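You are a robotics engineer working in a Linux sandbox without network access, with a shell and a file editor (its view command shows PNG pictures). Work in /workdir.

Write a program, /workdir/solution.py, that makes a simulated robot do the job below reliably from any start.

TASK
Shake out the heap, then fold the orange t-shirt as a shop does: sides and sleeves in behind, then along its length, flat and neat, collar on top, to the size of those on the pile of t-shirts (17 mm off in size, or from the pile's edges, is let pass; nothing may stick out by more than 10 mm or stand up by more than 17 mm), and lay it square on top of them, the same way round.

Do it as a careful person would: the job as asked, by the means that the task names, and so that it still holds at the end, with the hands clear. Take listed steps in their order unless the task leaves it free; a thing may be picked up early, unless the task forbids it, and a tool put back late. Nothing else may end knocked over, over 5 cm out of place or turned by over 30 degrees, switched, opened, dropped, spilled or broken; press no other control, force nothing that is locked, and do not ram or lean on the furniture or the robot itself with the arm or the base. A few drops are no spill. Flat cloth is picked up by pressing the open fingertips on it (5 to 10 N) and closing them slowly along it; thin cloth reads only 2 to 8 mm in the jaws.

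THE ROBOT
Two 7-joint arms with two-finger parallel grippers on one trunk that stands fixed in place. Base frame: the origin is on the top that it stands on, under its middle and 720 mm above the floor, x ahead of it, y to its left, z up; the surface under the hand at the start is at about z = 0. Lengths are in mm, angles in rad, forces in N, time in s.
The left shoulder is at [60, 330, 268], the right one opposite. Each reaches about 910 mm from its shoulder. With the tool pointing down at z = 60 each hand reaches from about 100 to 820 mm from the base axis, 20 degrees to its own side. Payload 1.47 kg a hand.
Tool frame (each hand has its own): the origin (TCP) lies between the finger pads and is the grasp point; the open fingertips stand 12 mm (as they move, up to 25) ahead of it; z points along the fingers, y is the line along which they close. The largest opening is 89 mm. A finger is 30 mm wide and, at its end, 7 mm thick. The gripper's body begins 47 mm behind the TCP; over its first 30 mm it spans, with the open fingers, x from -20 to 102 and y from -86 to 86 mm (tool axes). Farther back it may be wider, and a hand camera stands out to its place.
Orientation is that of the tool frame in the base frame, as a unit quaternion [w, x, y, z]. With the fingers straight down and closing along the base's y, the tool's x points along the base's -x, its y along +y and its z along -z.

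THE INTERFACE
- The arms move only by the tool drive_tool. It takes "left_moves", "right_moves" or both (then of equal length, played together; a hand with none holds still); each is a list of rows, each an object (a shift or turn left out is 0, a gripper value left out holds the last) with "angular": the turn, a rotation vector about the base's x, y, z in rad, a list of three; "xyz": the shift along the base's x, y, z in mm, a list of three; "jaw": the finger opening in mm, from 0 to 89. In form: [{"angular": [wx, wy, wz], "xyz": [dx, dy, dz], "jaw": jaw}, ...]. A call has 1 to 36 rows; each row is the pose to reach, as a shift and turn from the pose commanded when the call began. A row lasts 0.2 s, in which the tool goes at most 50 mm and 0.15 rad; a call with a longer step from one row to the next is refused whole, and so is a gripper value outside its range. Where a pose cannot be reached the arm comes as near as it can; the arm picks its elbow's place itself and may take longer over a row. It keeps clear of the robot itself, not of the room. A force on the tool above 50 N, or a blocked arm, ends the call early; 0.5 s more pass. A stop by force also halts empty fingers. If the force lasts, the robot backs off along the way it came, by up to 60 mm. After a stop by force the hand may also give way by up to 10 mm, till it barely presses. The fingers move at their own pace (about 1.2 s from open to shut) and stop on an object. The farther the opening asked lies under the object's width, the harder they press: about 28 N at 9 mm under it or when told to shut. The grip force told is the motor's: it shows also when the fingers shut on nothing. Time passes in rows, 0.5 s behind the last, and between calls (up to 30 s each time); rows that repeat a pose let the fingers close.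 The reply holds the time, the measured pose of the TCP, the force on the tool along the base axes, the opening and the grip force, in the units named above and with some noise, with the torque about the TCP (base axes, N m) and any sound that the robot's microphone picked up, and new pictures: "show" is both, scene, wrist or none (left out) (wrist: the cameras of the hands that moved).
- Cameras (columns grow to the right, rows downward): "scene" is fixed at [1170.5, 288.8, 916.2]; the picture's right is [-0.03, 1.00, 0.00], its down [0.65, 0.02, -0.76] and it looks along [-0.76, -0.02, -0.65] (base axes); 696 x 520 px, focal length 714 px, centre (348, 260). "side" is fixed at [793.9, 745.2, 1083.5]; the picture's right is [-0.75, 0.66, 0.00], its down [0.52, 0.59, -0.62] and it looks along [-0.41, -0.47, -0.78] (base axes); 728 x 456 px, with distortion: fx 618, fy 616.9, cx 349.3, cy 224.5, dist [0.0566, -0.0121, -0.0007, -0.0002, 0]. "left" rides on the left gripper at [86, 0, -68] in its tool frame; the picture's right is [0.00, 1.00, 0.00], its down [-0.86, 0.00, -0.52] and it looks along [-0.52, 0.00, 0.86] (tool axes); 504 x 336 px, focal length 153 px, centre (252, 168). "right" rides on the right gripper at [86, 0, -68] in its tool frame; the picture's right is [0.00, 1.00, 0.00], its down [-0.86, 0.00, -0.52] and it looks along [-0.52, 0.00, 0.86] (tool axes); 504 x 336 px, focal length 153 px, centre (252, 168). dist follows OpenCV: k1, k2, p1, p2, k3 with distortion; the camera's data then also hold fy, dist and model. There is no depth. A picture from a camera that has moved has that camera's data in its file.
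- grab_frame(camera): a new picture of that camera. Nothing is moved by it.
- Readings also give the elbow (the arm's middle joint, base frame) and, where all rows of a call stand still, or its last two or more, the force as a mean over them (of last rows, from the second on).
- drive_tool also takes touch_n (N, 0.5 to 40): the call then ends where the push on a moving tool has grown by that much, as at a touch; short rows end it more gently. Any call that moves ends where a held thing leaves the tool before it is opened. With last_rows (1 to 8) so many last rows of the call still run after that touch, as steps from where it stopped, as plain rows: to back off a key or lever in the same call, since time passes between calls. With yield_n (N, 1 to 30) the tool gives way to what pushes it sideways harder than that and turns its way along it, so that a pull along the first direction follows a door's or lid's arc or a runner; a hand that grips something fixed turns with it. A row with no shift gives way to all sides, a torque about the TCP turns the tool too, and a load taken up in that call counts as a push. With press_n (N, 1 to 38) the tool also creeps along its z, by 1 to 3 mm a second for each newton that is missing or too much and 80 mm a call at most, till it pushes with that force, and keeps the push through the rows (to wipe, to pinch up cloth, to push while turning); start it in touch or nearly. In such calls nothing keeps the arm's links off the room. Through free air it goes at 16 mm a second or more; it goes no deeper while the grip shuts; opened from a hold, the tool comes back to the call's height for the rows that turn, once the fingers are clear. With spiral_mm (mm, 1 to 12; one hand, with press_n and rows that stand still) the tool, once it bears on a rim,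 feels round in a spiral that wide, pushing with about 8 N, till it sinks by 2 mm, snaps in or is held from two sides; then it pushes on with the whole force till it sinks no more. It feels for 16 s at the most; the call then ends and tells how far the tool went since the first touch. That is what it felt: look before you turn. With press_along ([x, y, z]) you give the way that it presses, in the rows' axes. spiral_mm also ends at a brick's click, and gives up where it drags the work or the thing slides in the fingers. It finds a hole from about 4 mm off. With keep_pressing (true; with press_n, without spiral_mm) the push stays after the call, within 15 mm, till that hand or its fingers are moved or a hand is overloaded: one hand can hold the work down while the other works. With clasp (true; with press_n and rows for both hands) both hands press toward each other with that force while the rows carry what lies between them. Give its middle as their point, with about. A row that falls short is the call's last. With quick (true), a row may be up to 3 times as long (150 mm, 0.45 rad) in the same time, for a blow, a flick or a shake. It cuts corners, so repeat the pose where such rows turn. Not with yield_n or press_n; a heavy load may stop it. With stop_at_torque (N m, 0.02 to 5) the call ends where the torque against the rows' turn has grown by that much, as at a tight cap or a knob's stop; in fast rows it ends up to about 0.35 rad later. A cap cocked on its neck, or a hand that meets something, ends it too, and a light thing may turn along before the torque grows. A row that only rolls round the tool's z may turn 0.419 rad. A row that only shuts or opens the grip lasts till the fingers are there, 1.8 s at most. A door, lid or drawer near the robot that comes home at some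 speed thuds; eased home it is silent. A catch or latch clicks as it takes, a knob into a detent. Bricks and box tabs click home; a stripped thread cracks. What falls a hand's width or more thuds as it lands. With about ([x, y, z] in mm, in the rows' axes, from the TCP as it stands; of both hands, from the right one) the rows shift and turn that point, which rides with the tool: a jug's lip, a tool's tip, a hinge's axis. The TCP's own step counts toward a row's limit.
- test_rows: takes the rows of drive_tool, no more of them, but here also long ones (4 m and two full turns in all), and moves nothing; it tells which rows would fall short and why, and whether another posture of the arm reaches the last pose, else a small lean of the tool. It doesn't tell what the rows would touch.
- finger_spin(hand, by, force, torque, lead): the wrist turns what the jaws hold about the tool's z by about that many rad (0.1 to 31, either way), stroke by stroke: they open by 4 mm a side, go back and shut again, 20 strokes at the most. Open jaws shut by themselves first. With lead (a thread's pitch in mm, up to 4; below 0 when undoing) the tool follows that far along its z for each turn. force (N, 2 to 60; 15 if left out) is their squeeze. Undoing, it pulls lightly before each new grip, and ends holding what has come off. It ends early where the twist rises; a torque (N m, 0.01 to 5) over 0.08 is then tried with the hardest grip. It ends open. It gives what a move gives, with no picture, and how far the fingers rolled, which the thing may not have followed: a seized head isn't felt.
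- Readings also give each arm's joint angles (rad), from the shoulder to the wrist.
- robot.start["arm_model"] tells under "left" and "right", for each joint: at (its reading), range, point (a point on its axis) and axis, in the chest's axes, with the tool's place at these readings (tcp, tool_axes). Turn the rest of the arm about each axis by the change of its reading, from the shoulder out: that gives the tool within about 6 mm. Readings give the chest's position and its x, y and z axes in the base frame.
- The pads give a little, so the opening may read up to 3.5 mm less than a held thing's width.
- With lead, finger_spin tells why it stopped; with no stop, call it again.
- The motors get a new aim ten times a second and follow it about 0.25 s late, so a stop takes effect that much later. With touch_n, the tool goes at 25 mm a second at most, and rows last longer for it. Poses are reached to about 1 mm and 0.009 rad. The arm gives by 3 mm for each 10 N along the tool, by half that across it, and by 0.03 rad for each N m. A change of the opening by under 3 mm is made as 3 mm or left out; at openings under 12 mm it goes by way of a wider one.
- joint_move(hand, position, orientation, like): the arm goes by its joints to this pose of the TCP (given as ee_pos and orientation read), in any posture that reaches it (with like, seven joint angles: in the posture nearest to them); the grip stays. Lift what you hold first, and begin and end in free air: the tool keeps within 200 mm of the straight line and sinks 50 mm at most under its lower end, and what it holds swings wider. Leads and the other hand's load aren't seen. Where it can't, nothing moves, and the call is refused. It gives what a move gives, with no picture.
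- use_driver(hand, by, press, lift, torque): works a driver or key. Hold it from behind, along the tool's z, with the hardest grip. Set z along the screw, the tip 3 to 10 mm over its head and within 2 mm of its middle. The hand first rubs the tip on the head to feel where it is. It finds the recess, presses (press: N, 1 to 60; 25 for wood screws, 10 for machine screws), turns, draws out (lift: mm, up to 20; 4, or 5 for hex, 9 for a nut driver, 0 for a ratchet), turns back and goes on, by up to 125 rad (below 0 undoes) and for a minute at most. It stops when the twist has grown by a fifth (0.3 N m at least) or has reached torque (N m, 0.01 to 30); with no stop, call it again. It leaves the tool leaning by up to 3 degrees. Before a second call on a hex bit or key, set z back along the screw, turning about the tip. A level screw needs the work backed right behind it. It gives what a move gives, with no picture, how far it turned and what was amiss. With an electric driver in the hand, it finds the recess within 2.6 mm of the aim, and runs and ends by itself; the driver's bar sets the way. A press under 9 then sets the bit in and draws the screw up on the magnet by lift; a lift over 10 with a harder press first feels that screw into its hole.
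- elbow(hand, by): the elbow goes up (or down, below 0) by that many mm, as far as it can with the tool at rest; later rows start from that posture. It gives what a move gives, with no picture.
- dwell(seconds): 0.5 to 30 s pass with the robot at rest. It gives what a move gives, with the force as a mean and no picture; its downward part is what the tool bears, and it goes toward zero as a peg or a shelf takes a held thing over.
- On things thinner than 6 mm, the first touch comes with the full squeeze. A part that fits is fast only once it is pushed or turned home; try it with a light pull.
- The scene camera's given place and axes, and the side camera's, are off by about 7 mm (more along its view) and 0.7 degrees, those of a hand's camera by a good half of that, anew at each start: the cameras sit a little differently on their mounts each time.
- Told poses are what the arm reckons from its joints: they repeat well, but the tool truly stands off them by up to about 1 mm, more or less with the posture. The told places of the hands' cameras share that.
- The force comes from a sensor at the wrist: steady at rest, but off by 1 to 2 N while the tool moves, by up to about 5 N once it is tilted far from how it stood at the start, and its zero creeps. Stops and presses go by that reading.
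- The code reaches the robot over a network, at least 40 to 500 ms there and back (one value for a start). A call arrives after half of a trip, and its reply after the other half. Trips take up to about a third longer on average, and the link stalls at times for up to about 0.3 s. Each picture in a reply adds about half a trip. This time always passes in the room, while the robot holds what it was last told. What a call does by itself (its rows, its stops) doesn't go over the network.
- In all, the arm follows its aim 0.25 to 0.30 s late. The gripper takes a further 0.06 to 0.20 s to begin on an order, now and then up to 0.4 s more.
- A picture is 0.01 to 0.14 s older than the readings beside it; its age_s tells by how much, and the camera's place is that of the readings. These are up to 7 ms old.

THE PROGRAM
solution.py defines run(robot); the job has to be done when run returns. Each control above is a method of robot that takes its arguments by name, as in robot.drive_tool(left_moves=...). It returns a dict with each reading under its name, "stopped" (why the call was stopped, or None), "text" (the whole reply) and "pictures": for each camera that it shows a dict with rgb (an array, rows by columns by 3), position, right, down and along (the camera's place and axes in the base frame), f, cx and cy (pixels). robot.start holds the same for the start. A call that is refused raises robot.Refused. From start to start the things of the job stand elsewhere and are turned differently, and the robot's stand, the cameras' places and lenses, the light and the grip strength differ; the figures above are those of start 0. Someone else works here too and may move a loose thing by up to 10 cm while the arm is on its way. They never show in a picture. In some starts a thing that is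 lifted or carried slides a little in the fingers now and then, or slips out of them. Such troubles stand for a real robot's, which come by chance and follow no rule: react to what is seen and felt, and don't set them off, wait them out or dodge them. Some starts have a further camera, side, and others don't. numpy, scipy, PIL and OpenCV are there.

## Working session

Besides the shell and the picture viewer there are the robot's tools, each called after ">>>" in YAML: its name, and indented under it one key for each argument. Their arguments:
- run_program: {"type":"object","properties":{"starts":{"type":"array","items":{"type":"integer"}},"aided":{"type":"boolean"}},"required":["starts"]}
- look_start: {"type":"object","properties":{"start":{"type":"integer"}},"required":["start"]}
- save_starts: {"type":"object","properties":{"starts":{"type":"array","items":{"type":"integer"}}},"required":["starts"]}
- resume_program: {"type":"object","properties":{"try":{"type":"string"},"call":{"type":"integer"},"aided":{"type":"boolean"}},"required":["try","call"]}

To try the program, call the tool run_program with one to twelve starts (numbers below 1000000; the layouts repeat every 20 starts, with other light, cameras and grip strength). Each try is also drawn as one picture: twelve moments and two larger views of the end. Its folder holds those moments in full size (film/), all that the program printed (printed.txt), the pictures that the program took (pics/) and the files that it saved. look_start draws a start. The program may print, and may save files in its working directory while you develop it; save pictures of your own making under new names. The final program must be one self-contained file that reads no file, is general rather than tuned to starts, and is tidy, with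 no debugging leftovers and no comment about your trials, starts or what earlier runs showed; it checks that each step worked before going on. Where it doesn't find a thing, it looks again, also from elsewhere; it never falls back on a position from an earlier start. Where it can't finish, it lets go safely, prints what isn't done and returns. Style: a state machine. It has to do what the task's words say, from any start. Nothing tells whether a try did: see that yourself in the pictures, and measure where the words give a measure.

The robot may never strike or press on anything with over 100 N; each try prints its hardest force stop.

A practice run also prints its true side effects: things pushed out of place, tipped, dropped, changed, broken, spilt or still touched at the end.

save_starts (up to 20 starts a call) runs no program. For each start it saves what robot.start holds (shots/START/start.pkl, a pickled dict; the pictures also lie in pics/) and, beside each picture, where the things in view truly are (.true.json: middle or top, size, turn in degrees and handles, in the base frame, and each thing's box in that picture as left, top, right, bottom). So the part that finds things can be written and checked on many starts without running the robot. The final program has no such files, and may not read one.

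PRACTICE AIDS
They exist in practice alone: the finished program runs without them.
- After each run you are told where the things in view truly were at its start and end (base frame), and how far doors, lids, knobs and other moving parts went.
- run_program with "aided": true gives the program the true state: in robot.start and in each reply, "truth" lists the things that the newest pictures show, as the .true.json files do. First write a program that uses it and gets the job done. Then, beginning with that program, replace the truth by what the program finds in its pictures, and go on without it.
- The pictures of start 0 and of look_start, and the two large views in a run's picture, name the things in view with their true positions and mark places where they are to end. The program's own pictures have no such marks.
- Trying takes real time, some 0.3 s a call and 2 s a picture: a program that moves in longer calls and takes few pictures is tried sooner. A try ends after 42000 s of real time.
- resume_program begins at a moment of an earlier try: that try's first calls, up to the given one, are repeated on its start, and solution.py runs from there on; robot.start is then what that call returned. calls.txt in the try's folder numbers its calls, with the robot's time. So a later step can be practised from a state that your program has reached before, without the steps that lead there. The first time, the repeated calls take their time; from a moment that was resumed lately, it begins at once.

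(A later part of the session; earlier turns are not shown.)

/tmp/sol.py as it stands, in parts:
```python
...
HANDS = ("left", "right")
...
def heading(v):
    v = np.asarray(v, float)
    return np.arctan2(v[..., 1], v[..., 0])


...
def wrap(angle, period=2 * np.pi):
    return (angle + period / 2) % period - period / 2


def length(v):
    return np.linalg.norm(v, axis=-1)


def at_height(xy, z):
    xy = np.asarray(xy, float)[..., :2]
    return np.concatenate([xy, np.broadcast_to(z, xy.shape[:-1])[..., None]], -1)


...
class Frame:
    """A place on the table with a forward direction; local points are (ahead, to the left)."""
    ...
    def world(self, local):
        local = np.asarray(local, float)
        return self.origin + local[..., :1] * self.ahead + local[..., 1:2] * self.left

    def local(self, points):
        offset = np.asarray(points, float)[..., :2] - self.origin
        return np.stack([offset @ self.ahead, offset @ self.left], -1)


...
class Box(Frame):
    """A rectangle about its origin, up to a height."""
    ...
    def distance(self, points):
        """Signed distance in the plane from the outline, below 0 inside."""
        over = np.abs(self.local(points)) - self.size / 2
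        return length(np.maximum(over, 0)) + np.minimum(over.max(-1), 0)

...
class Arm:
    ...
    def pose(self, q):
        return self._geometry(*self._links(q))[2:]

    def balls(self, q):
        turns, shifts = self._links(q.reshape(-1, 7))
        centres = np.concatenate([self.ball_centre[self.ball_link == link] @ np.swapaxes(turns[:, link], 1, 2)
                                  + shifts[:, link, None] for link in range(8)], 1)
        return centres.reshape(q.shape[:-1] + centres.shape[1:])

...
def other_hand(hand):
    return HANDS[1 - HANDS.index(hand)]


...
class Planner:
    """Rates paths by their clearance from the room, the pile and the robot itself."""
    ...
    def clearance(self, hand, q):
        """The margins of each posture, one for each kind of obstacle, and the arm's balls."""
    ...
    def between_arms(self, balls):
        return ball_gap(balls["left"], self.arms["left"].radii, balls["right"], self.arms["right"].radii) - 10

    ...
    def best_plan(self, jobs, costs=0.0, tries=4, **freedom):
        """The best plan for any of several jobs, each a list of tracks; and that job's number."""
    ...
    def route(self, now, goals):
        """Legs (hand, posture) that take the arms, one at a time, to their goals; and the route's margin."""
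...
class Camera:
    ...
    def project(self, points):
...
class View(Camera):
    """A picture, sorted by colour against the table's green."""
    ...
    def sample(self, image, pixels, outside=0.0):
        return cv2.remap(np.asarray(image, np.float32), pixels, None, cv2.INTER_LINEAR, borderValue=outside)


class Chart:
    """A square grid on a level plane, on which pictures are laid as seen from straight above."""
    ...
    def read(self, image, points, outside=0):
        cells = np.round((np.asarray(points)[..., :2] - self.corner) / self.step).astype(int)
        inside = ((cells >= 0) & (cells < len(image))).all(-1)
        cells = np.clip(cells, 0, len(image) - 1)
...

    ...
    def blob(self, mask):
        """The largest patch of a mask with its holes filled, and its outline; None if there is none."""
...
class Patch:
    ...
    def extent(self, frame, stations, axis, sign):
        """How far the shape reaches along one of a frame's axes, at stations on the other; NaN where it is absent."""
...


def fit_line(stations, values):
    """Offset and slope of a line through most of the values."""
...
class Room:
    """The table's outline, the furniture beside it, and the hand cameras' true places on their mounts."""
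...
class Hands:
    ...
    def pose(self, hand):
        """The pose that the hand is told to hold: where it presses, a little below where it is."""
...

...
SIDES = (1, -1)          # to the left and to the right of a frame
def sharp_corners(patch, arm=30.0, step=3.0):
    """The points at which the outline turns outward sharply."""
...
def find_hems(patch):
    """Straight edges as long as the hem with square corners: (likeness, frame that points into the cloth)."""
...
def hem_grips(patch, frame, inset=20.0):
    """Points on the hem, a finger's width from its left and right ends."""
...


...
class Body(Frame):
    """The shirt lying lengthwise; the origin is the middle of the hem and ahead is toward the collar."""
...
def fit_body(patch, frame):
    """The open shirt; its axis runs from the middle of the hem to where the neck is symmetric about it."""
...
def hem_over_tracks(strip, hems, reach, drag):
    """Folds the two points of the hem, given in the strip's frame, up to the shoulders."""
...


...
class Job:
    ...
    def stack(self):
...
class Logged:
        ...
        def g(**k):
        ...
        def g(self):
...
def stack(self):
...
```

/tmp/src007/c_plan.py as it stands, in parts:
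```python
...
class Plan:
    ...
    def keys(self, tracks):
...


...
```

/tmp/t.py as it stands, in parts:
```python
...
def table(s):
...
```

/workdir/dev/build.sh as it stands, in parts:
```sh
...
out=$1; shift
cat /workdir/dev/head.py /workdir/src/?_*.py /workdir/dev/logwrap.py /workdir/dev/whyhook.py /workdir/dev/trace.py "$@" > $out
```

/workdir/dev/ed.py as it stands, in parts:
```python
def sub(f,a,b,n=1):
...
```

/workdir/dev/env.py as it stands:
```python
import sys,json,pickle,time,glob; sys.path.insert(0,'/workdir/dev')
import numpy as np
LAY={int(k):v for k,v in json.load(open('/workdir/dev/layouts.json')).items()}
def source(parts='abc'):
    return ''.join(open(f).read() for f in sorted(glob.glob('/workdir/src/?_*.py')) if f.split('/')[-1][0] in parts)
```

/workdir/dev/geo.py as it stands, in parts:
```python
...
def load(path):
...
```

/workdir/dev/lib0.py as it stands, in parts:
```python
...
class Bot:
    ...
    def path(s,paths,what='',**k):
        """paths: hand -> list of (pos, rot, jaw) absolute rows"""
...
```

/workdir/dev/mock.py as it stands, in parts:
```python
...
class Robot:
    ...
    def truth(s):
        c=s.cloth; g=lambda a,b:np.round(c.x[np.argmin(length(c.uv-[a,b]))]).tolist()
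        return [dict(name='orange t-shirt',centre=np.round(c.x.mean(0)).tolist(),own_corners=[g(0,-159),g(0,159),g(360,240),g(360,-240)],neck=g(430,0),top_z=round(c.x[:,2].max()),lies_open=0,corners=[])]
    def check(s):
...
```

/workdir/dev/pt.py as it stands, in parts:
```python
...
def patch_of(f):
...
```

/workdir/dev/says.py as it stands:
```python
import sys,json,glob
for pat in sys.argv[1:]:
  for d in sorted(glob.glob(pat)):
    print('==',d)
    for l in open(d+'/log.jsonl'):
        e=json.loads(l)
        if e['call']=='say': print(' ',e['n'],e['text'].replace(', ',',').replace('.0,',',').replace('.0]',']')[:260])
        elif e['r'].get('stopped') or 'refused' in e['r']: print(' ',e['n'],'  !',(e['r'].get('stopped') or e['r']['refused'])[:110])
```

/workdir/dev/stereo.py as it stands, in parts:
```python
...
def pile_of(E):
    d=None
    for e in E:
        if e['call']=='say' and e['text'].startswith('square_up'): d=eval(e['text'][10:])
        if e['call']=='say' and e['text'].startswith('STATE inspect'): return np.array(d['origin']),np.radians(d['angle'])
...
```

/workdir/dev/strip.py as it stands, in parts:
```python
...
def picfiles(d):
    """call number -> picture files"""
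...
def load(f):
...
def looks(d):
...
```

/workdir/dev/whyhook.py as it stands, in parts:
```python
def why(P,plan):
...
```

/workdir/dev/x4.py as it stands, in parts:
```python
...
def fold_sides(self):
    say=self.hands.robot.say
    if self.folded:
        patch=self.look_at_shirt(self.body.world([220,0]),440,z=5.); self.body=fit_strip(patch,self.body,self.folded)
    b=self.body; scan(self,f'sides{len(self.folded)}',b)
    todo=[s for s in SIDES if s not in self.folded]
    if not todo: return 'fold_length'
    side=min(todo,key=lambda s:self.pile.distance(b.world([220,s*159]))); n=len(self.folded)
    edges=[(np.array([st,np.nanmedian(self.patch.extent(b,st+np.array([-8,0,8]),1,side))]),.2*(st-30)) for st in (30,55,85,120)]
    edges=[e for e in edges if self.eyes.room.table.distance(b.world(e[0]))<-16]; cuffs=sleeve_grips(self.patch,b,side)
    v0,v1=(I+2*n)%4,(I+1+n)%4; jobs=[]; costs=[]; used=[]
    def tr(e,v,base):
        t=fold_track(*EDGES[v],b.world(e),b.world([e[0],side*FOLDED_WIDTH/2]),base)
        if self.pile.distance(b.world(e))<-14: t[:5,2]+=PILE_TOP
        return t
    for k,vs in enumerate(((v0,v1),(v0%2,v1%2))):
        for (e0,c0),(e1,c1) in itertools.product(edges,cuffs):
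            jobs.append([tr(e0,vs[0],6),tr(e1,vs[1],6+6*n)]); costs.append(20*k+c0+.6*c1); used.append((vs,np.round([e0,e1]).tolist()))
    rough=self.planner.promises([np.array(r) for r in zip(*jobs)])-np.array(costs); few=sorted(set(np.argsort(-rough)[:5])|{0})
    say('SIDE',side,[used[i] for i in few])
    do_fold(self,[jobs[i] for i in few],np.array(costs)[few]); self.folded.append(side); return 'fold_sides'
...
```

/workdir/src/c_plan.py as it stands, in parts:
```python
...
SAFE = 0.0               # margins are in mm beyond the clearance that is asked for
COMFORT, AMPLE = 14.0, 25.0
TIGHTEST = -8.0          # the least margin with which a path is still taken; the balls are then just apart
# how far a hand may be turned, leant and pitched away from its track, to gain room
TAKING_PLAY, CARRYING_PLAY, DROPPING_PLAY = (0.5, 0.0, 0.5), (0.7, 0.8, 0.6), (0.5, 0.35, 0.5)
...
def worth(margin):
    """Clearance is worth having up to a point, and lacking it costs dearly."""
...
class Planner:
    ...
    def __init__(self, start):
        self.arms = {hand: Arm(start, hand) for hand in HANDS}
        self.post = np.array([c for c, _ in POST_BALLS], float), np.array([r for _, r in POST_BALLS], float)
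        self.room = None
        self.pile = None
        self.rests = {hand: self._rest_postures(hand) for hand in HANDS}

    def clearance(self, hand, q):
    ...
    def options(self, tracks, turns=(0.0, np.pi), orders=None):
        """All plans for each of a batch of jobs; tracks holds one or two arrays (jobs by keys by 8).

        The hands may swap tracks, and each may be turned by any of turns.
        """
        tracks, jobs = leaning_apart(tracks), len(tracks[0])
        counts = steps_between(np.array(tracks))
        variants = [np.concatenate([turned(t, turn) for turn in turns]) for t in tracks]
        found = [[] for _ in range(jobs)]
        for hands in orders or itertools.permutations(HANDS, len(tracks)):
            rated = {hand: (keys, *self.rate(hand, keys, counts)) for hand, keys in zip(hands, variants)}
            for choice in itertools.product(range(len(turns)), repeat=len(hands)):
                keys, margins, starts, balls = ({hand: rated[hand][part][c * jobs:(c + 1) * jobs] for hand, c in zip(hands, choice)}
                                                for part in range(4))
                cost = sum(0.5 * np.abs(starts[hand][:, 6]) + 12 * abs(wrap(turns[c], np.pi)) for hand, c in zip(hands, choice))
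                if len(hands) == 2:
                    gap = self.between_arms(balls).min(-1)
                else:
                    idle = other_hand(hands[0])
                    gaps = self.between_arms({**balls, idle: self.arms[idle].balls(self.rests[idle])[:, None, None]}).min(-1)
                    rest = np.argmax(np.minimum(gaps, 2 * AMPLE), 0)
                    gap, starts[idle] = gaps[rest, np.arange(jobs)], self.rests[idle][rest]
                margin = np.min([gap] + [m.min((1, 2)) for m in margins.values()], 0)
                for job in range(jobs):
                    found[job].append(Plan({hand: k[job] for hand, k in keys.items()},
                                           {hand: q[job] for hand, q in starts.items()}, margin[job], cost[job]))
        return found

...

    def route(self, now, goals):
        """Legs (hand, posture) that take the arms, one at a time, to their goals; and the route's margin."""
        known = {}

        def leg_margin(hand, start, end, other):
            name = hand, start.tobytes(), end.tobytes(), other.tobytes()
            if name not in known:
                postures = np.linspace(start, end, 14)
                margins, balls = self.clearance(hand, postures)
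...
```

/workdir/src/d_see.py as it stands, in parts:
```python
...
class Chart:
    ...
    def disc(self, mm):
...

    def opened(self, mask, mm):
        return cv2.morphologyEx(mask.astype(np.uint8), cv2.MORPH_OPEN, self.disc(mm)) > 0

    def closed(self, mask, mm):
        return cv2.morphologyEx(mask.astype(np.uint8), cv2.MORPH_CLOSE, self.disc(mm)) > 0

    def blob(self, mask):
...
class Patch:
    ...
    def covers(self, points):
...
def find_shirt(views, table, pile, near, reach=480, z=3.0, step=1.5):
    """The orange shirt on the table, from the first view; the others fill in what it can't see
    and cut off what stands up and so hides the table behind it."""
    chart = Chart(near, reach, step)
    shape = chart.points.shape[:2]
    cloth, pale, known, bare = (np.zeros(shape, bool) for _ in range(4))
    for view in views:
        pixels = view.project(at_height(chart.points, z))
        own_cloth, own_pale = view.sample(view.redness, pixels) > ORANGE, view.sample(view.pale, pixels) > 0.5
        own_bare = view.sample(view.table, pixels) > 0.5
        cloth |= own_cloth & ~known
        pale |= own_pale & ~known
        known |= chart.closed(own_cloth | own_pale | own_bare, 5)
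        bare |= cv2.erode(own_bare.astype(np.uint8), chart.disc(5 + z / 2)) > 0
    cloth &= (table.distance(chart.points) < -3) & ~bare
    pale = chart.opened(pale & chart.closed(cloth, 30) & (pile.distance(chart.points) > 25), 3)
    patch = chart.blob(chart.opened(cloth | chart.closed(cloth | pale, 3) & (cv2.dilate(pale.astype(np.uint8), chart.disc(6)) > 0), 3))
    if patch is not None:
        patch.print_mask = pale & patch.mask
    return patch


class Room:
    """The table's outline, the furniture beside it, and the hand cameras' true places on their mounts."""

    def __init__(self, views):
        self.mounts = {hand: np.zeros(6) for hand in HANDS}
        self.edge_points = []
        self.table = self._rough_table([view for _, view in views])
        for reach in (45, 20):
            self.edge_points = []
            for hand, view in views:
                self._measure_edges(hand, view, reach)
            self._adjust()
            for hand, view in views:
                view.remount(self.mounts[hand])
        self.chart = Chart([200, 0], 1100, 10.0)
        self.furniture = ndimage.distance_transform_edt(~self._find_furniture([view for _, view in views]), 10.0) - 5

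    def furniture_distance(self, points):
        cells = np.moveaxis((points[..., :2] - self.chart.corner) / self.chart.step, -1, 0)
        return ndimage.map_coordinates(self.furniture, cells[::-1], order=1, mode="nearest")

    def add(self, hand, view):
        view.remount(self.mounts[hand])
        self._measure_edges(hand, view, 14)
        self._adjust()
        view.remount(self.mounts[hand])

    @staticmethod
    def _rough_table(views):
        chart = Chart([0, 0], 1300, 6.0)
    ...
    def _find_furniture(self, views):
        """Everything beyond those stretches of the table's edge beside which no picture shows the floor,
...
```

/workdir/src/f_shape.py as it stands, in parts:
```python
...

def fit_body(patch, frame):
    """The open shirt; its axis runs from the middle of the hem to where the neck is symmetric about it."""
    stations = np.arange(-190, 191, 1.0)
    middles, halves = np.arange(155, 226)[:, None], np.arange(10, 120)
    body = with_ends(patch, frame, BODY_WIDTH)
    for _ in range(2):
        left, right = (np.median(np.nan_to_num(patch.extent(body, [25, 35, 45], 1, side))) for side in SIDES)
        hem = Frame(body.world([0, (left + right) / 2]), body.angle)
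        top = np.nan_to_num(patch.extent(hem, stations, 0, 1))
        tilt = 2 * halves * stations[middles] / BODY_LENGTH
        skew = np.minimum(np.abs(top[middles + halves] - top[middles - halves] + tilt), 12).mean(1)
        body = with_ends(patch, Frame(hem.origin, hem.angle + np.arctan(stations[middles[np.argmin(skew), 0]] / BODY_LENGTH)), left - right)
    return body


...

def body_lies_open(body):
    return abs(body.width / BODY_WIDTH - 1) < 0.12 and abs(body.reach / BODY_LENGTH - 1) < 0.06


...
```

View /workdir/view/a.png

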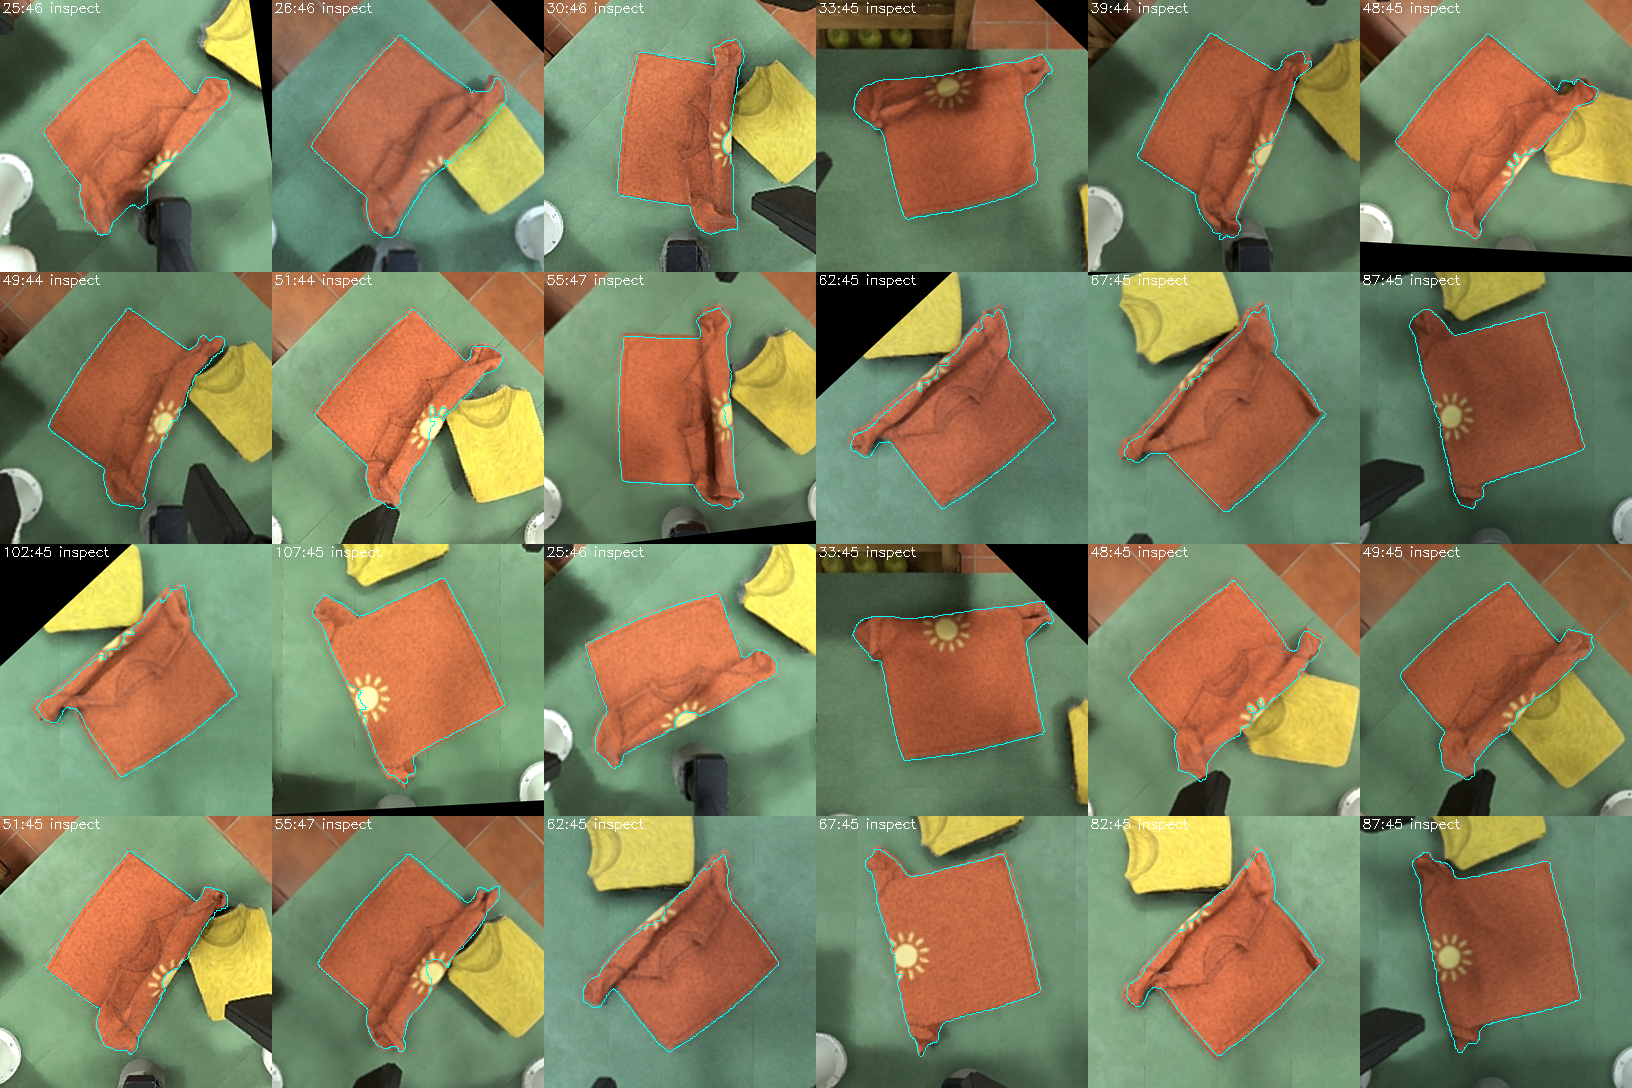

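```bash
cd /workdir; grep -l "passed its limit" runs/01[0-2]*/log.jsonl; for r in $(grep -l "passed its limit" runs/01[0-2]*/log.jsonl); do d=$(dirname $r); python3 dev/says.py $d | grep -B4 "passed its limit" | cut -c1-200; done; python3 - <<'E'
import json
for l in open('/workdir/runs/012_start26/log.jsonl'):
    e=json.loads(l)
    if e['n']==162 and e['call']!='say':
        print(e['r']['text'][:1500])
        for h in('left','right'): print([( [round(v,1) for v in m['xyz']],round(m['jaw'])) for m in e['args'][h+'_moves']])
E
```

```text
runs/010_start31/log.jsonl
runs/011_start33/log.jsonl
runs/012_start26/log.jsonl
  174 TRUE packet [[85,86,22],[75,-42,19],[53,96,4],[24,-27,29],[100,-88,2]] top 37.0 open 0.35
  174 STACK end 0 pinch 2
  174 STACK other end 1
  174 PLAN 11/2 lr  from [[188,120],[200,-76]] to [[318,-72],[378,-259]] lean/pitch [[-0.13,0.07,0.45,0.01],[-0.15,-0.06,0.45,-0.01]]
  180   ! stopped in row 5 (right hand): the force on the tool passed its limit at 59 N (the readings are from after the
  48 TEST None
  54 JAWS [2.8,2.8]
  56   ! stopped in row 8 (left hand): the force on the tool changed by as much as was asked; the commanded pose now li
  60 STATE inspect t 147.0 real 3205
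  61   ! stopped (left hand): the force on the tool passed its limit at 50 N (the readings are from after the stop); th
  61 SETBACK inspect the left arm did not arrive (stopped (left hand): the force on the tool passed its limit at 50 N (the readings are from after the stop); the commanded pose is now the measured one
  62 STATE inspect t 149.7 real 3214
  63   ! stopped (left hand): the force on the tool passed its limit at 50 N (the readings are from after the stop); th
  63 SETBACK inspect the left arm did not arrive (stopped (left hand): the force on the tool passed its limit at 50 N (the readings are from after the stop); the commanded pose is now the measured one
  152 TRUE packet [[47,17,12],[41,-28,15],[-6,16,14],[10,-39,18],[109,35,2]] top 41.0 open 0.29
  152 STACK end 1 lean 0.45
  152 PLAN -6/7 lr r:post -6@2.0 arms -5@0.8 from [[241,158],[177,35]] to [[252,-92],[346,-195]] lean/pitch [[0.29,0.25,-0.32,-0.2],[0.13,0.61,-0.25,0.33]]
  156 TEST None
  162   ! stopped in row 4 (left hand): the force on the tool passed its limit at 78 N (the readings are from after the 
t: 421.6
left_ee_pos: [217.5, 158.3, 32.1]
left_orientation: [0.024, 0.869, 0.429, 0.243]
left_wrist_force: [0.0, -0.8, 0.9]
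left_torque: [0.13, 0.05, 0.03]
left_width: 22.8
left_gripper_force: 0.1
left_joint angles: [0.641, -0.356, 0.524, 3.084, -0.791, 0.454, 2.787]
left_elbow: [-3.1, 344.1, 558.9]
right_ee_pos: [150.9, 35.4, 30.9]
right_orientation: [-0.032, 0.905, 0.323, 0.276]
right_wrist_force: [0.1, 0.2, 0.1]
right_torque: [-0.03, 0.03, -0.02]
right_width: 13.2
right_gripper_force: 0.2
right_joint angles: [0.665, 0.127, 0.777, 2.656, -1.504, 0.545, 2.131]
right_elbow: [96.0, -255.0, 554.0]
left joints allow a turn about the tool's z of: [6.109, -0.175]
right joints allow a turn about the tool's z of: [0.873, -2.094]
chest position: [0.0, 0.0, 267.9]
chest axes: [[1.0, 0.0, 0.0], [0.0, 1.0, 0.0001], [0.0, -0.0001, 1.0]]
stops so far: 1, the hardest at 78 N
stopped in row 4 (left hand): the force on the tool passed its limit at 78 N (the readings are from after the stop); the commanded pose is now the measured one
[([-0.4, 0.5, 0.1], 50), ([3.9, -1.1, -1.7], 38), ([8.2, -2.6, -3.5], 25), ([12.6, -4.0, -5.2], 13), ([16.8, -5.6, -7.1], 0), ([16.8, -5.6, -7.1], 0), ([16.8, -5.6, -7.1], 0), ([16.8, -5.6, -3.1], 0), ([16.8, -5.6, 5.9], 0), ([16.8, -5.6, 14.9], 0)]
[([0.5, -1.8, 0.2], 50), ([4.7, -3.6, -0.6], 38), ([8.8, -5.3, -1.3], 25), ([12.9, -7.1, -2.1], 13), ([17.1, -8.9, -2.9], 0), ([17.1, -8.9, -2.9], 0), ([17.1, -8.9, -2.9], 0), ([17.1, -8.9, 1.1], 0), ([17.1, -8.9, 10.1], 0), ([17.1, -8.9, 19.1], 0)]
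```

```bash
cd /workdir; cat > /tmp/face.py <<'E'
exec(open('/workdir/dev/pt.py').read())
import strip
for d in sorted(glob.glob('runs/01[012]_*')):
    try: L=strip.looks(d)[1]
    except Exception as e: continue
    n,state,f,o,z=L; p=patch_of(f'{d}/patch{n:03d}.npz'); H=find_hems(p)
    if not H: print(d,'no hem',np.round(sharp_corners(p)).tolist()); continue
    F=H[0][1]; pic=strip.load(f); pic['rgb']=pic['rgb'][...,::-1]; v=View(pic)
    A,B=np.meshgrid(np.arange(0,340,2.),np.arange(-110,111,2.)); pix=v.project(at_height(F.world(np.stack([A,B],-1)),5))
    pale=(v.sample(v.pale,pix)>.5)&(np.abs(B)<50); g=np.log(v.sample(v.brightness,pix)+5); g=cv2.GaussianBlur(g,(0,0),1); dark=cv2.morphologyEx(g,cv2.MORPH_BLACKHAT,np.ones((7,7)))
    reach=np.nanmedian(p.extent(F,np.linspace(-110,110,23),0,1)); reg=(A>90)&(A<215)
    print(d,round(H[0][0],2),'reach',reach,'pale',np.round(np.percentile(A[pale],[3,50])) if pale.any() else None,'dark',np.round(np.percentile(dark[reg],[90,97]),3),'plain',np.round(np.percentile(dark[(A>15)&(A<80)],[90,97]),3))
E
python3 /tmp/face.py
```

```text
runs/010_start21 0.82 reach 235.5 pale [234. 284.] dark [0.045 0.079] plain [0.025 0.033]
runs/010_start22 0.82 reach 244.5 pale [256. 304.] dark [0.042 0.108] plain [0.022 0.032]
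runs/010_start27 0.91 reach 293.5 pale [242. 264.] dark [0.025 0.037] plain [0.023 0.033]
runs/010_start28 0.86 reach 239.5 pale [244. 292.] dark [0.043 0.07 ] plain [0.028 0.038]
runs/010_start29 0.84 reach 252.5 pale [234. 292.] dark [0.038 0.072] plain [0.02  0.028]
runs/010_start30 0.85 reach 233.5 pale [208. 222.] dark [0.047 0.092] plain [0.018 0.024]
runs/010_start31 0.84 reach 222.5 pale [204. 280.] dark [0.073 0.119] plain [0.018 0.024]
runs/010_start35 0.85 reach 225.5 pale [222. 292.] dark [0.062 0.128] plain [0.031 0.042]
runs/010_start36 0.87 reach 239.5 pale [209. 286.] dark [0.061 0.117] plain [0.024 0.033]
runs/010_start42 0.8 reach 241.5 pale [242. 292.] dark [0.086 0.191] plain [0.028 0.038]
runs/010_start47 0.88 reach 290.5 pale [238. 262.] dark [0.023 0.036] plain [0.021 0.031]
runs/011_start102 0.84 reach 243.5 pale [246. 308.] dark [0.041 0.09 ] plain [0.02  0.028]
runs/011_start107 0.89 reach 293.5 pale [226. 270.] dark [0.024 0.033] plain [0.022 0.033]
runs/011_start25 0.86 reach 234.5 pale [220. 236.] dark [0.048 0.082] plain [0.023 0.031]
runs/011_start33 0.87 reach 296.5 pale [242. 262.] dark [0.023 0.033] plain [0.023 0.035]
runs/011_start48 0.83 reach 252.5 pale [254. 296.] dark [0.039 0.06 ] plain [0.023 0.032]
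runs/011_start49 0.84 reach 239.5 pale [238. 288.] dark [0.037 0.071] plain [0.022 0.03 ]
runs/011_start51 0.83 reach 236.5 pale [228. 298.] dark [0.049 0.08 ] plain [0.03 0.04]
runs/011_start55 0.84 reach 223.5 pale [194. 266.] dark [0.077 0.152] plain [0.022 0.031]
runs/011_start62 0.82 reach 247.5 pale [246. 317.] dark [0.059 0.145] plain [0.021 0.031]
runs/011_start67 0.9 reach 294.5 pale [244. 266.] dark [0.026 0.036] plain [0.025 0.035]
runs/011_start82 0.85 reach 261.5 pale [260. 318.] dark [0.035 0.074] plain [0.024 0.034]
runs/011_start87 0.89 reach 295.5 pale [238. 258.] dark [0.025 0.039] plain [0.02  0.029]
runs/012_start25 0.74 reach 238.5 pale [230. 240.] dark [0.049 0.093] plain [0.023 0.031]
runs/012_start26 0.86 reach 259.5 pale [252. 298.] dark [0.039 0.082] plain [0.02  0.027]
runs/012_start30 0.85 reach 225.5 pale [222. 288.] dark [0.053 0.099] plain [0.03  0.038]
runs/012_start33 no hem [[372.0, -78.0], [289.0, 210.0], [528.0, 325.0], [648.0, -90.0], [616.0, -111.0]]
runs/012_start39 0.84 reach 235.5 pale [226. 240.] dark [0.048 0.077] plain [0.023 0.03 ]
runs/012_start48 0.86 reach 250.5 pale [228. 290.] dark [0.04  0.063] plain [0.024 0.032]
runs/012_start49 0.82 reach 220.5 pale [190. 212.] dark [0.068 0.145] plain [0.021 0.03 ]
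runs/012_start51 0.85 reach 216.5 pale [190. 280.] dark [0.073 0.125] plain [0.027 0.037]
runs/012_start55 0.84 reach 234.5 pale [218. 294.] dark [0.077 0.158] plain [0.02  0.032]
runs/012_start62 0.85 reach 246.5 pale [250. 316.] dark [0.044 0.135] plain [0.023 0.033]
runs/012_start67 0.85 reach 258.5 pale [270. 326.] dark [0.032 0.067] plain [0.021 0.029]
runs/012_start87 0.91 reach 293.5 pale [240. 258.] dark [0.023 0.036] plain [0.02  0.029]
```

```bash
cd /workdir; cat > /tmp/fb.py <<'E'
exec(open('/workdir/dev/pt.py').read())
import strip
def runs():
  for d in sorted(glob.glob('runs/01[012]_*')):
    E=[json.loads(l) for l in open(d+'/log.jsonl')]
    for i,e in enumerate(E):
        if e['call']=='say' and e['text'].startswith('fit_body'):
            n=e['n']; t=None
            for x in E[max(0,i-4):i+8]:
                if x['call']!='say':
                    for y in x['r'].get('truth') or []:
                        if y['name'].startswith('orange'): t=y
            if t is None or t['lies_open']<.85: continue
            b=eval(e['text'][9:]); yield d,n,patch_of(f'{d}/patch{n:03d}.npz'),t,Frame(np.array(b['origin']),np.radians(b['angle']))
out=[]
for d,n,p,t,F in runs():
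    P=np.array(t['own_corners'],float)[:,:2]; o=P[:2].mean(0); T=Frame(o,heading(np.array(t['neck'][:2])-o))
    b=fit_body(p,F); e=lambda a:420*wrap(a-T.angle)
    st=np.linspace(25,230,22); sl=[fit_line(st,p.extent(b,st,1,s))[1] for s in SIDES]; ac=np.linspace(-130,130,27); hs=fit_line(ac,p.extent(b,ac,0,-1))[1]
    pts=b.local(p.chart.points[p.mask]); cen=np.arctan2(*pts[(pts[:,0]>120)&(pts[:,0]<240)].mean(0)[::-1])
    row=[e(b.angle),e(b.angle+sl[0]),e(b.angle+sl[1]),e(b.angle+np.mean(sl)),e(b.angle-hs),e(b.angle+cen)]; row.append(np.median([row[0],row[3],row[4]])); out.append(row)
    print(d[5:],n,np.round(row),'origin',np.round(T.local(b.origin)),round(b.width),round(b.reach))
print(np.sqrt((np.array(out)**2).mean(0)).round(1),np.abs(out).max(0).round())
E
python3 /tmp/fb.py; cat /tmp/c.py | head -30
```

```text
011_start102 66 [ -1.   9. -11.  -1.  -5.  -2.  -1.] origin [-1.  1.] 317 426
011_start102 105 [ 4.  4. -5. -1.  4. -0.  4.] origin [-2. -5.] 319 431
011_start107 66 [ 10. -17.  -9. -13. -26.  -6. -13.] origin [-29.   3.] 306 446
011_start25 66 [  3. -56. -13. -34.  -2. -23.  -2.] origin [-9. -3.] 323 435
011_start25 103 [  4. -96. -14. -55. -10. -40. -10.] origin [-5. -2.] 317 430
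011_start25 139 [-41. -30.  -3. -17.  -9. -29. -17.] origin [-7.  0.] 314 397
011_start33 69 [ -5. -30. -15. -23.  -7. -19.  -7.] origin [-20.   5.] 321 441
011_start33 106 [-21. -15. -28. -21.  -4. -20. -21.] origin [-18.   8.] 317 386
011_start33 127 [ -2.  -6. -12.  -9.   3.  -5.  -2.] origin [-9.  1.] 318 443
011_start48 66 [-72. -29.  -3. -16. -43. -24. -43.] origin [-7.  6.] 326 427
011_start48 140 [ 54. -82. -20. -51. -37. -40. -37.] origin [-2. -4.] 324 416
011_start49 66 [  4. -10.  -8.  -9. -18.  -2.  -9.] origin [-8. -3.] 323 427
011_start49 98 [  1. -23. -12. -18.  -9. -18.  -9.] origin [-5. -2.] 324 421
011_start51 66 [  1. -31. -10. -20.  -9. -13.  -9.] origin [-5. -1.] 323 423
011_start51 102 [ -1. -49. -15. -32.  -4. -24.  -4.] origin [-1. -0.] 324 424
011_start51 139 [  1. -18. -15. -16.   1. -16.   1.] origin [ 4. -1.] 324 418
011_start55 68 [  4. -53.   8. -23.  -3.  -9.  -3.] origin [-5. -5.] 326 440
011_start55 105 [ -1. -51.   2. -24.  -5. -16.  -5.] origin [-3. -3.] 327 432
011_start55 142 [  2. -63.  -3. -33.  -8. -15.  -8.] origin [-4. -4.] 327 430
011_start67 66 [ -3. -14. -19. -16. -16.  -9. -16.] origin [-14.   2.] 322 445
011_start67 104 [ -9. -13.  -9. -11. -17.  -7. -11.] origin [-14.   3.] 321 438
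011_start87 66 [ 26. -13.  -0.  -6. -19.   6.  -6.] origin [-19.  -4.] 312 448
011_start87 104 [-23.  15.   4.   9.  -2.   7.  -2.] origin [-18.   2.] 317 406
012_start25 66 [  6. -10.  -3.  -7. -15.  -6.  -7.] origin [-1. -1.] 323 425
012_start26 67 [-61. -33. -22. -27. -29. -35. -29.] origin [-12.  13.] 322 432
012_start30 67 [  6. -33.  -9. -21.  -3. -18.  -3.] origin [-7. -2.] 319 430
012_start39 65 [  3. -54. -11. -33.  -5. -21.  -5.] origin [-18.  -2.] 321 428
012_start48 67 [14. -2. -7. -4. -8. -1. -4.] origin [-8.  3.] 327 430
012_start49 66 [  5. -32.  20.  -6.  20.  -4.   5.] origin [-12.  -9.] 324 436
012_start51 65 [13.  4. 11.  7.  3. 10.  7.] origin [-3. -7.] 325 429
012_start55 68 [ 2.  4. -6. -1. 15.  1.  2.] origin [-2. -1.] 323 430
012_start62 66 [-1. -1. -9. -5. -8. -4. -5.] origin [-2.  4.] 324 431
012_start67 66 [ 18.  -3.  -8.  -5. -11.  -2.  -5.] origin [-4.  2.] 325 434
012_start87 66 [  5.  -3.  -2.  -3. -17.  -1.  -3.] origin [-16.   0.] 317 448
[21.9 35.7 12.  21.7 15.3 17.4 13.4] [72. 96. 28. 55. 43. 40. 43.]
exec(open('/workdir/dev/pt.py').read())
from strip import picfiles,load
ims=[]
for d in sys.argv[1:]:
    E,F=picfiles(d); V=[]
    for n,g in list(F.items())[:9]:
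        if n==0: continue
        p=load(g[0]); p['rgb']=p['rgb'][...,::-1]; V.append((g[0].split('_')[-1][:-4],View(p)))
    R=Room(V[:8]); im=np.where(R.furniture[...,None]<0,(90,120,200),(255,255,255)).astype('u1'); im[R.table.distance(R.chart.points)<0]=(150,220,150)
    im=np.ascontiguousarray(im.transpose(1,0,2)[::-1,::-1]); im=cv2.resize(im,None,fx=1.5,fy=1.5,interpolation=0); cv2.putText(im,d[-7:],(3,14),0,.5,(0,0,0),1); ims.append(im)
    if d.endswith('33'): pics=[load(g[0])['rgb'] for n,g in list(F.items())[1:9]]
a=np.hstack(ims); b=np.vstack([np.hstack(pics[:4]),np.hstack(pics[4:])]); w=max(a.shape[1],b.shape[1])
cv2.imwrite('view/a.png',np.vstack([np.pad(x,((0,0),(0,w-x.shape[1]),(0,0))) for x in(a,b)]))
```

```bash
cd /workdir; cat > dev/replay.py <<'E'
"""rebuilds the planner of a run from its pictures"""
import sys; sys.path.insert(0,'/workdir/dev')
from env import *; exec(source('abcdefgh'))
exec(open('/workdir/dev/whyhook.py').read())
import strip
def view_of(f):
    p=strip.load(f); p['rgb']=p['rgb'][...,::-1]; return f.split('_')[-1][:-4],View(p)
def patch_of(f):
    o=np.load(f)['outline']; ch=Chart(o.mean(0),480,1.5); m=cv2.fillPoly(np.zeros(ch.points.shape[:2],'u1'),[np.round((o-ch.corner)/1.5).astype('i4')],1)
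    p=ch.blob(m); p.print_mask=m*0>0; return p
class Run:
    def __init__(s,d):
        s.d=d; s.E,s.F=strip.picfiles(d); s.P=Planner(s.E[0]['r']); s.V=[view_of(g[0]) for n,g in list(s.F.items())[1:9]]
        s.P.room=Room(s.V); b=[eval(t[10:]) for n,t in s.said('square_up')][1]
        s.pile=Box(np.array(b['origin']),np.radians(b['angle']),np.array(b['size']),42.); s.P.pile=Box(s.pile.origin,s.pile.angle,s.pile.size+20,42.)
    def said(s,w): return [(e['n'],e['text']) for e in s.E if e['call']=='say' and e['text'].startswith(w)]
    def joints(s,n):
        r=[e['r'] for e in s.E if e['call']!='say' and e['n']<=n and 'left_joint angles' in e['r']][-1]
        return {h:np.array(r[h+'_joint angles']) for h in HANDS}
    def patch(s,n): return patch_of(f'{s.d}/patch{n:03d}.npz')
    def frame(s,w,i=-1):
        n,t=s.said(w)[i]; b=eval(t[len(w)+1:]); return n,Body(np.array(b['origin']),np.radians(b['angle']),b['width'],b['reach'])
E
cat > /tmp/rt.py <<'E'
exec(open('/workdir/dev/replay.py').read())
R=Run('runs/012_start25'); n,b=R.frame('fit_strip'); p=R.patch(n); P=R.P
hems=b.local(hem_grips(p,b,24)); plan,_=P.best_plan([hem_over_tracks(b,hems,b.reach,70)]); print(why(P,plan),{h:np.round(q,2) for h,q in plan.starts.items()}); now=R.joints(115); print(now)
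t=time.time(); legs,m=P.route(now,plan.starts); print(m,time.time()-t)
st=dict(now)
for h,q in legs:
    Q=np.linspace(st[h],q,14); mg,balls=P.clearance(h,Q); g=P.between_arms({h:balls,other_hand(h):P.arms[other_hand(h)].balls(st[other_hand(h)])}); print(h,np.round(mg.min(0)),np.round(g),np.round(P.arms[h].pose(Q)[0][:,2])); st[h]=q
E
python3 /tmp/rt.py; python3 dev/says.py runs/012_start25 | grep -A1 HALF -A3 | head -5
```

```text
4/8 rl  {'right': array([0.44, 0.3 , 0.08, 1.88, 0.24, 0.93, 1.95]), 'left': array([ 0.57,  0.21, -0.03,  1.98, -0.13,  1.01,  2.06])}
{'left': array([ 0.152, -0.581, -0.033,  2.004,  0.131,  1.347, -0.384]), 'right': array([ 0.422,  0.166,  0.017,  1.388,  0.297,  1.927, -2.648])}
-7.986052384606825 0.10719871520996094
right [ 75. 267. 174. 348.  46. 264.] [223. 224. 199. 188. 192. 208. 237. 244. 248. 257. 265. 269. 272. 274.] [385. 367. 349. 331. 313. 295. 277. 259. 241. 224. 207. 191. 175. 159.]
left [193. 278. 173. 351.  -8. 310.] [274. 249. 225. 203. 181. 160. 141. 124. 106.  85.  68.  50.  31.  15.] [469. 450. 430. 409. 387. 364. 340. 316. 291. 265. 239. 212. 184. 157.]
  115 HALF variant 0 drag 70.0
  115 JOB 0
  115 PLAN 9/7 rl  from [[498,-19],[481,97]] to [[204,-36],[198,81]] lean/pitch [[0.1,-0.23,0.02,-0.01],[-0.05,0.11,0.23,-0.5]]
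  115 SETBACK fold_length the arms have no clear way
--
```

```bash
cd /workdir; python3 - <<'E'
import json,glob
for d in sorted(glob.glob('runs/00[5-9]_*')+glob.glob('runs/01*')):
    try: E=[json.loads(l) for l in open(d+'/log.jsonl')]
    except: continue
    st=''; prev=None
    for e in E:
        if e['call']=='say':
            if e['text'].startswith('STATE'): st=e['text'].split()[1]
            continue
        r=e['r']
        if 'left_width' not in r: continue
        w=(r['left_width'],r['right_width'])
        lost=prev and any(.6<a<12 and b<.6 for a,b in zip(prev,w))
        if 'left the tool' in (r.get('stopped') or '') or lost: print(d[5:],st,e['n'],prev,w,[round(r[h+'_ee_pos'][2]) for h in('left','right')],(r.get('stopped') or '')[:90])
        prev=w
E
grep -il "moved\b" runs/*/printed.txt | head; ls runs | wc -l
```

```text
006_start2  48 (40.0, 0.0) (0.0, 0.0) [58, 25] stopped in row 7 (left hand): the held thing left the tool; the commanded pose is now the 
006_start7  42 (40.0, 12.0) (0.0, 12.0) [58, 25] stopped in row 7 (left hand): the held thing left the tool; the commanded pose is now the 
007_start2 fold_sides 89 (3.3, 0.7) (3.3, 0.0) [33, 33] 
010_start31 stack 183 (1.1, 7.6) (0.0, 0.0) [184, 183] stopped in row 7 (left hand): the held thing left the tool; the commanded pose is now the 
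010_start47 spread 90 (2.1, 5.1) (2.1, 0.0) [536, 534] stopped in row 11 (left hand): the force on the tool changed by as much as was asked; the 
011_start87 spread 114 (35.9, 35.9) (0.0, 2.7) [46, 45] stopped in row 10 (left hand): the held thing left the tool; the commanded pose is now the
012_start25 fold_sides 102 (2.1, 2.9) (0.0, 2.3) [53, 42] stopped in row 18 (left hand): the held thing left the tool; the commanded pose is now the
runs/007_start2/printed.txt
runs/012_start87/printed.txt
74
```

```bash
cd /workdir; cp -r src src_v012; cat > /tmp/edit1.py <<'E'
import sys; sys.path.insert(0,'/workdir/dev')
from ed import sub
# ---- planner
sub('c_plan.py','''        self.pile = None
        self.rests''','''        self.pile = None
        self.chance, self.doubt = np.random.default_rng(0), 0.0    # doubt blurs the costs, so that a retry goes another way
        self.rests''')
sub('c_plan.py','''                if len(hands) == 2:
                    gap = self.between_arms(balls).min(-1)
''','''                cost = cost + self.doubt * self.chance.random(jobs)
                if len(hands) == 2:
                    gap = self.between_arms(balls).min(-1)
                    cost += np.maximum((keys["right"] - keys["left"])[..., 1].max(-1) - CROSSING, 0)
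''')
sub('c_plan.py','''# how far a hand may be turned''','''CROSSING = 30.0          # how far the right hand may be to the left of the left one at no cost
# how far a hand may be turned''')
s=open('/workdir/src/c_plan.py').read(); i=s.index('    def route(self'); s=s[:i]+'''    def _straight_margins(self, hand, starts, ends, other):
        """The margins of moves by the joints, while the other arm stands in the posture other."""
        postures, idle = np.linspace(starts, ends, 14, axis=1), other_hand(hand)
        margins, balls = self.clearance(hand, postures)
        heights = self.arms[hand].pose(postures.reshape(-1, 7))[0][:, 2].reshape(len(postures), -1)
        margins = np.minimum(margins.min(-1), self.between_arms({hand: balls, idle: self.arms[idle].balls(other)}))
        return np.minimum(margins.min(1), heights.min(1) - np.minimum(heights[:, [0, -1]].min(1), 170) + 35), margins[:, 0]

    def _way(self, hand, start, end, other, bends):
        """The margin and the postures of one arm's way: straight, or by the best of so many bends."""
        (margin,), (first,) = self._straight_margins(hand, start[None], end[None], other)
        way = [end]
        if bends and margin < AMPLE / 2:
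            vias = start + (end - start) * self.chance.random((bends, 7)) + self.chance.normal(0, 0.25, (bends, 7))
            margins = np.minimum(self._straight_margins(hand, np.tile(start, (bends, 1)), vias, other)[0],
                                 self._straight_margins(hand, vias, np.tile(end, (bends, 1)), other)[0])
            margins[self.arms[hand].pose(vias)[0][:, 2] < 150] = -np.inf
            if margins.max() > margin + 3:
                margin, way = margins.max(), [vias[margins.argmax()], end]
        return margin - min(first, 0), way

    def route(self, now, goals):
        """Legs (hand, posture) that take the arms, one at a time, to their goals; and the route's margin."""
        known, best = {}, (-np.inf, None, None)
        for bends, detours in itertools.product((0, 40), sorted(itertools.product(range(5), repeat=2), key=np.count_nonzero)):
            for first, then in itertools.product(itertools.permutations(HANDS), repeat=2):
                steps = [(hand, self.rests[hand][i - 1]) for hand, i in zip(first, detours) if i]
                state, legs, margin = dict(now), [], AMPLE
                for hand, end in steps + [(hand, goals[hand]) for hand in then]:
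                    if np.abs(end - state[hand]).max() > 0.03:
                        name = hand, bends, np.array([state["left"], state["right"], end]).tobytes()
                        known[name] = known.get(name) or self._way(hand, state[hand], end, state[other_hand(hand)], bends)
                        margin, state[hand] = min(margin, known[name][0]), end
                        legs += [(hand, posture) for posture in known[name][1]]
                best = max(best, (worth(margin) - 4 * len(legs), margin, legs), key=lambda route: route[0])
            if best[1] > (SAFE if bends else AMPLE / 2):
                break
        return best[2], best[1]
'''
open('/workdir/src/c_plan.py','w').write(s)

# ---- seeing
sub('d_see.py','''        own_bare = view.sample(view.table, pixels) > 0.5
''','''        own_bare = view.sample(view.table, pixels) > 0.5
        beyond = view.position[:2] + (chart.points - view.position[:2]) * view.position[2] / (view.position[2] - z)
        own_cloth &= table.distance(beyond) < -3
''')
sub('d_see.py','''    cloth &= (table.distance(chart.points) < -3) & ~bare
    pale = chart.opened(pale & chart.closed(cloth, 30) & (pile.distance(chart.points) > 25), 3)
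    patch = chart.blob(chart.opened(cloth | chart.closed(cloth | pale, 3) & (cv2.dilate(pale.astype(np.uint8), chart.disc(6)) > 0), 3))
    if patch is not None:
        patch.print_mask = pale & patch.mask
''','''    cloth &= ~bare
    inlaid = chart.opened(pale & chart.closed(cloth, 30) & (pile.distance(chart.points) > 25), 3)
    patch = chart.blob(chart.opened(cloth | chart.closed(cloth | inlaid, 3) & chart.grown(inlaid, 6), 3))
    if patch is not None:
        patch.print_mask = pale & chart.shrunk(patch.mask, 6)
''')
sub('d_see.py','''        bare |= cv2.erode(own_bare.astype(np.uint8), chart.disc(5 + z / 2)) > 0''','''        bare |= chart.shrunk(own_bare, 5 + z / 2)''')
sub('d_see.py','''    def opened(self, mask, mm):
        return cv2.morphologyEx(mask.astype(np.uint8), cv2.MORPH_OPEN, self.disc(mm)) > 0

    def closed(self, mask, mm):
        return cv2.morphologyEx(mask.astype(np.uint8), cv2.MORPH_CLOSE, self.disc(mm)) > 0
''','''    def grown(self, mask, mm):
        return cv2.dilate(mask.astype(np.uint8), self.disc(mm)) > 0

    def shrunk(self, mask, mm):
        return ~self.grown(~mask, mm)

    def opened(self, mask, mm):
        return self.grown(self.shrunk(mask, mm), mm)

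    def closed(self, mask, mm):
        return self.shrunk(self.grown(mask, mm), mm)
''')
sub('d_see.py','''        self.furniture = ndimage.distance_transform_edt(~self._find_furniture([view for _, view in views]), 10.0) - 5
''','''        self.furniture = ndimage.distance_transform_edt(~self._find_furniture([view for _, view in views]), 10.0) - 5
        self.clutter = None

    def find_clutter(self, views, known):
        """Marks those parts of the table that no view shows bare and that no known thing accounts for."""
        pixels = [view.project(at_height(self.chart.points, 0)) for view in views]
        bare = np.any([view.sample(view.table, p) > 0.5 for view, p in zip(views, pixels)], 0)
        taken = self.chart.opened(~bare & ~known & (self.table.distance(self.chart.points) < -10), 10)
        taken[0, 0] = True
        self.clutter = ndimage.distance_transform_edt(~taken, 10.0) - ndimage.distance_transform_edt(taken, 10.0)

    def clutter_distance(self, points):
        return self.chart.read(self.clutter, points, 500.0)
''')
sub('d_see.py','"""The table\'s outline, the furniture beside it,','"""The table\'s outline, other things on it, the furniture beside it,')
E
python3 /tmp/edit1.py; cat > /tmp/cl.py <<'E'
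exec(open('/workdir/dev/replay.py').read())
ims=[]
for d in sorted(glob.glob('runs/012_*')):
    R=Run(d); room=R.P.room; V=[v for h,v in R.V][::-1]; p=find_shirt(V,room.table,R.pile,[400,0],600,step=3.); pts=room.chart.points
    known=room.chart.grown(p.covers(pts),50)|(R.pile.distance(pts)<50)
    for c in([60,330],[60,-330],[0,0]): known|=length(pts-c)<100
    room.find_clutter(V,known); im=np.where(room.furniture[...,None]<0,(90,120,200),(255,255,255)).astype('u1'); im[room.table.distance(pts)<0]=(150,220,150); im[known]=(200,200,200); im[room.clutter<0]=(255,0,0)
    im=np.ascontiguousarray(im.transpose(1,0,2)[::-1,::-1]); im=cv2.resize(im,None,fx=1.5,fy=1.5,interpolation=0); cv2.putText(im,d[-7:],(3,14),0,.5,(0,0,0),1); ims.append(im)
cv2.imwrite('view/a.png',np.vstack([np.hstack(ims[i:i+4]) for i in(0,4,8)]))
E
python3 /tmp/cl.py; python3 /tmp/rt.py | tail -5
```

```text
{'left': array([ 0.152, -0.581, -0.033,  2.004,  0.131,  1.347, -0.384]), 'right': array([ 0.422,  0.166,  0.017,  1.388,  0.297,  1.927, -2.648])}
15.087913513183594 0.1989281177520752
right [ 75. 267. 174. 348.  46. 264.] [223. 224. 199. 188. 192. 208. 237. 244. 248. 257. 265. 269. 272. 274.] [385. 367. 349. 331. 313. 295. 277. 259. 241. 224. 207. 191. 175. 159.]
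left [200. 278. 173. 412. 112. 751.] [274. 264. 254. 244. 234. 224. 214. 205. 195. 185. 176. 167. 158. 149.] [469. 470. 472. 473. 474. 476. 477. 478. 479. 479. 480. 481. 481. 482.]
left [193. 280. 176. 351.  15. 310.] [149. 129. 111.  96.  86.  78.  68.  60.  53.  45.  36.  24.  16.  15.] [482. 459. 435. 411. 387. 362. 336. 311. 285. 259. 233. 208. 182. 157.]
```

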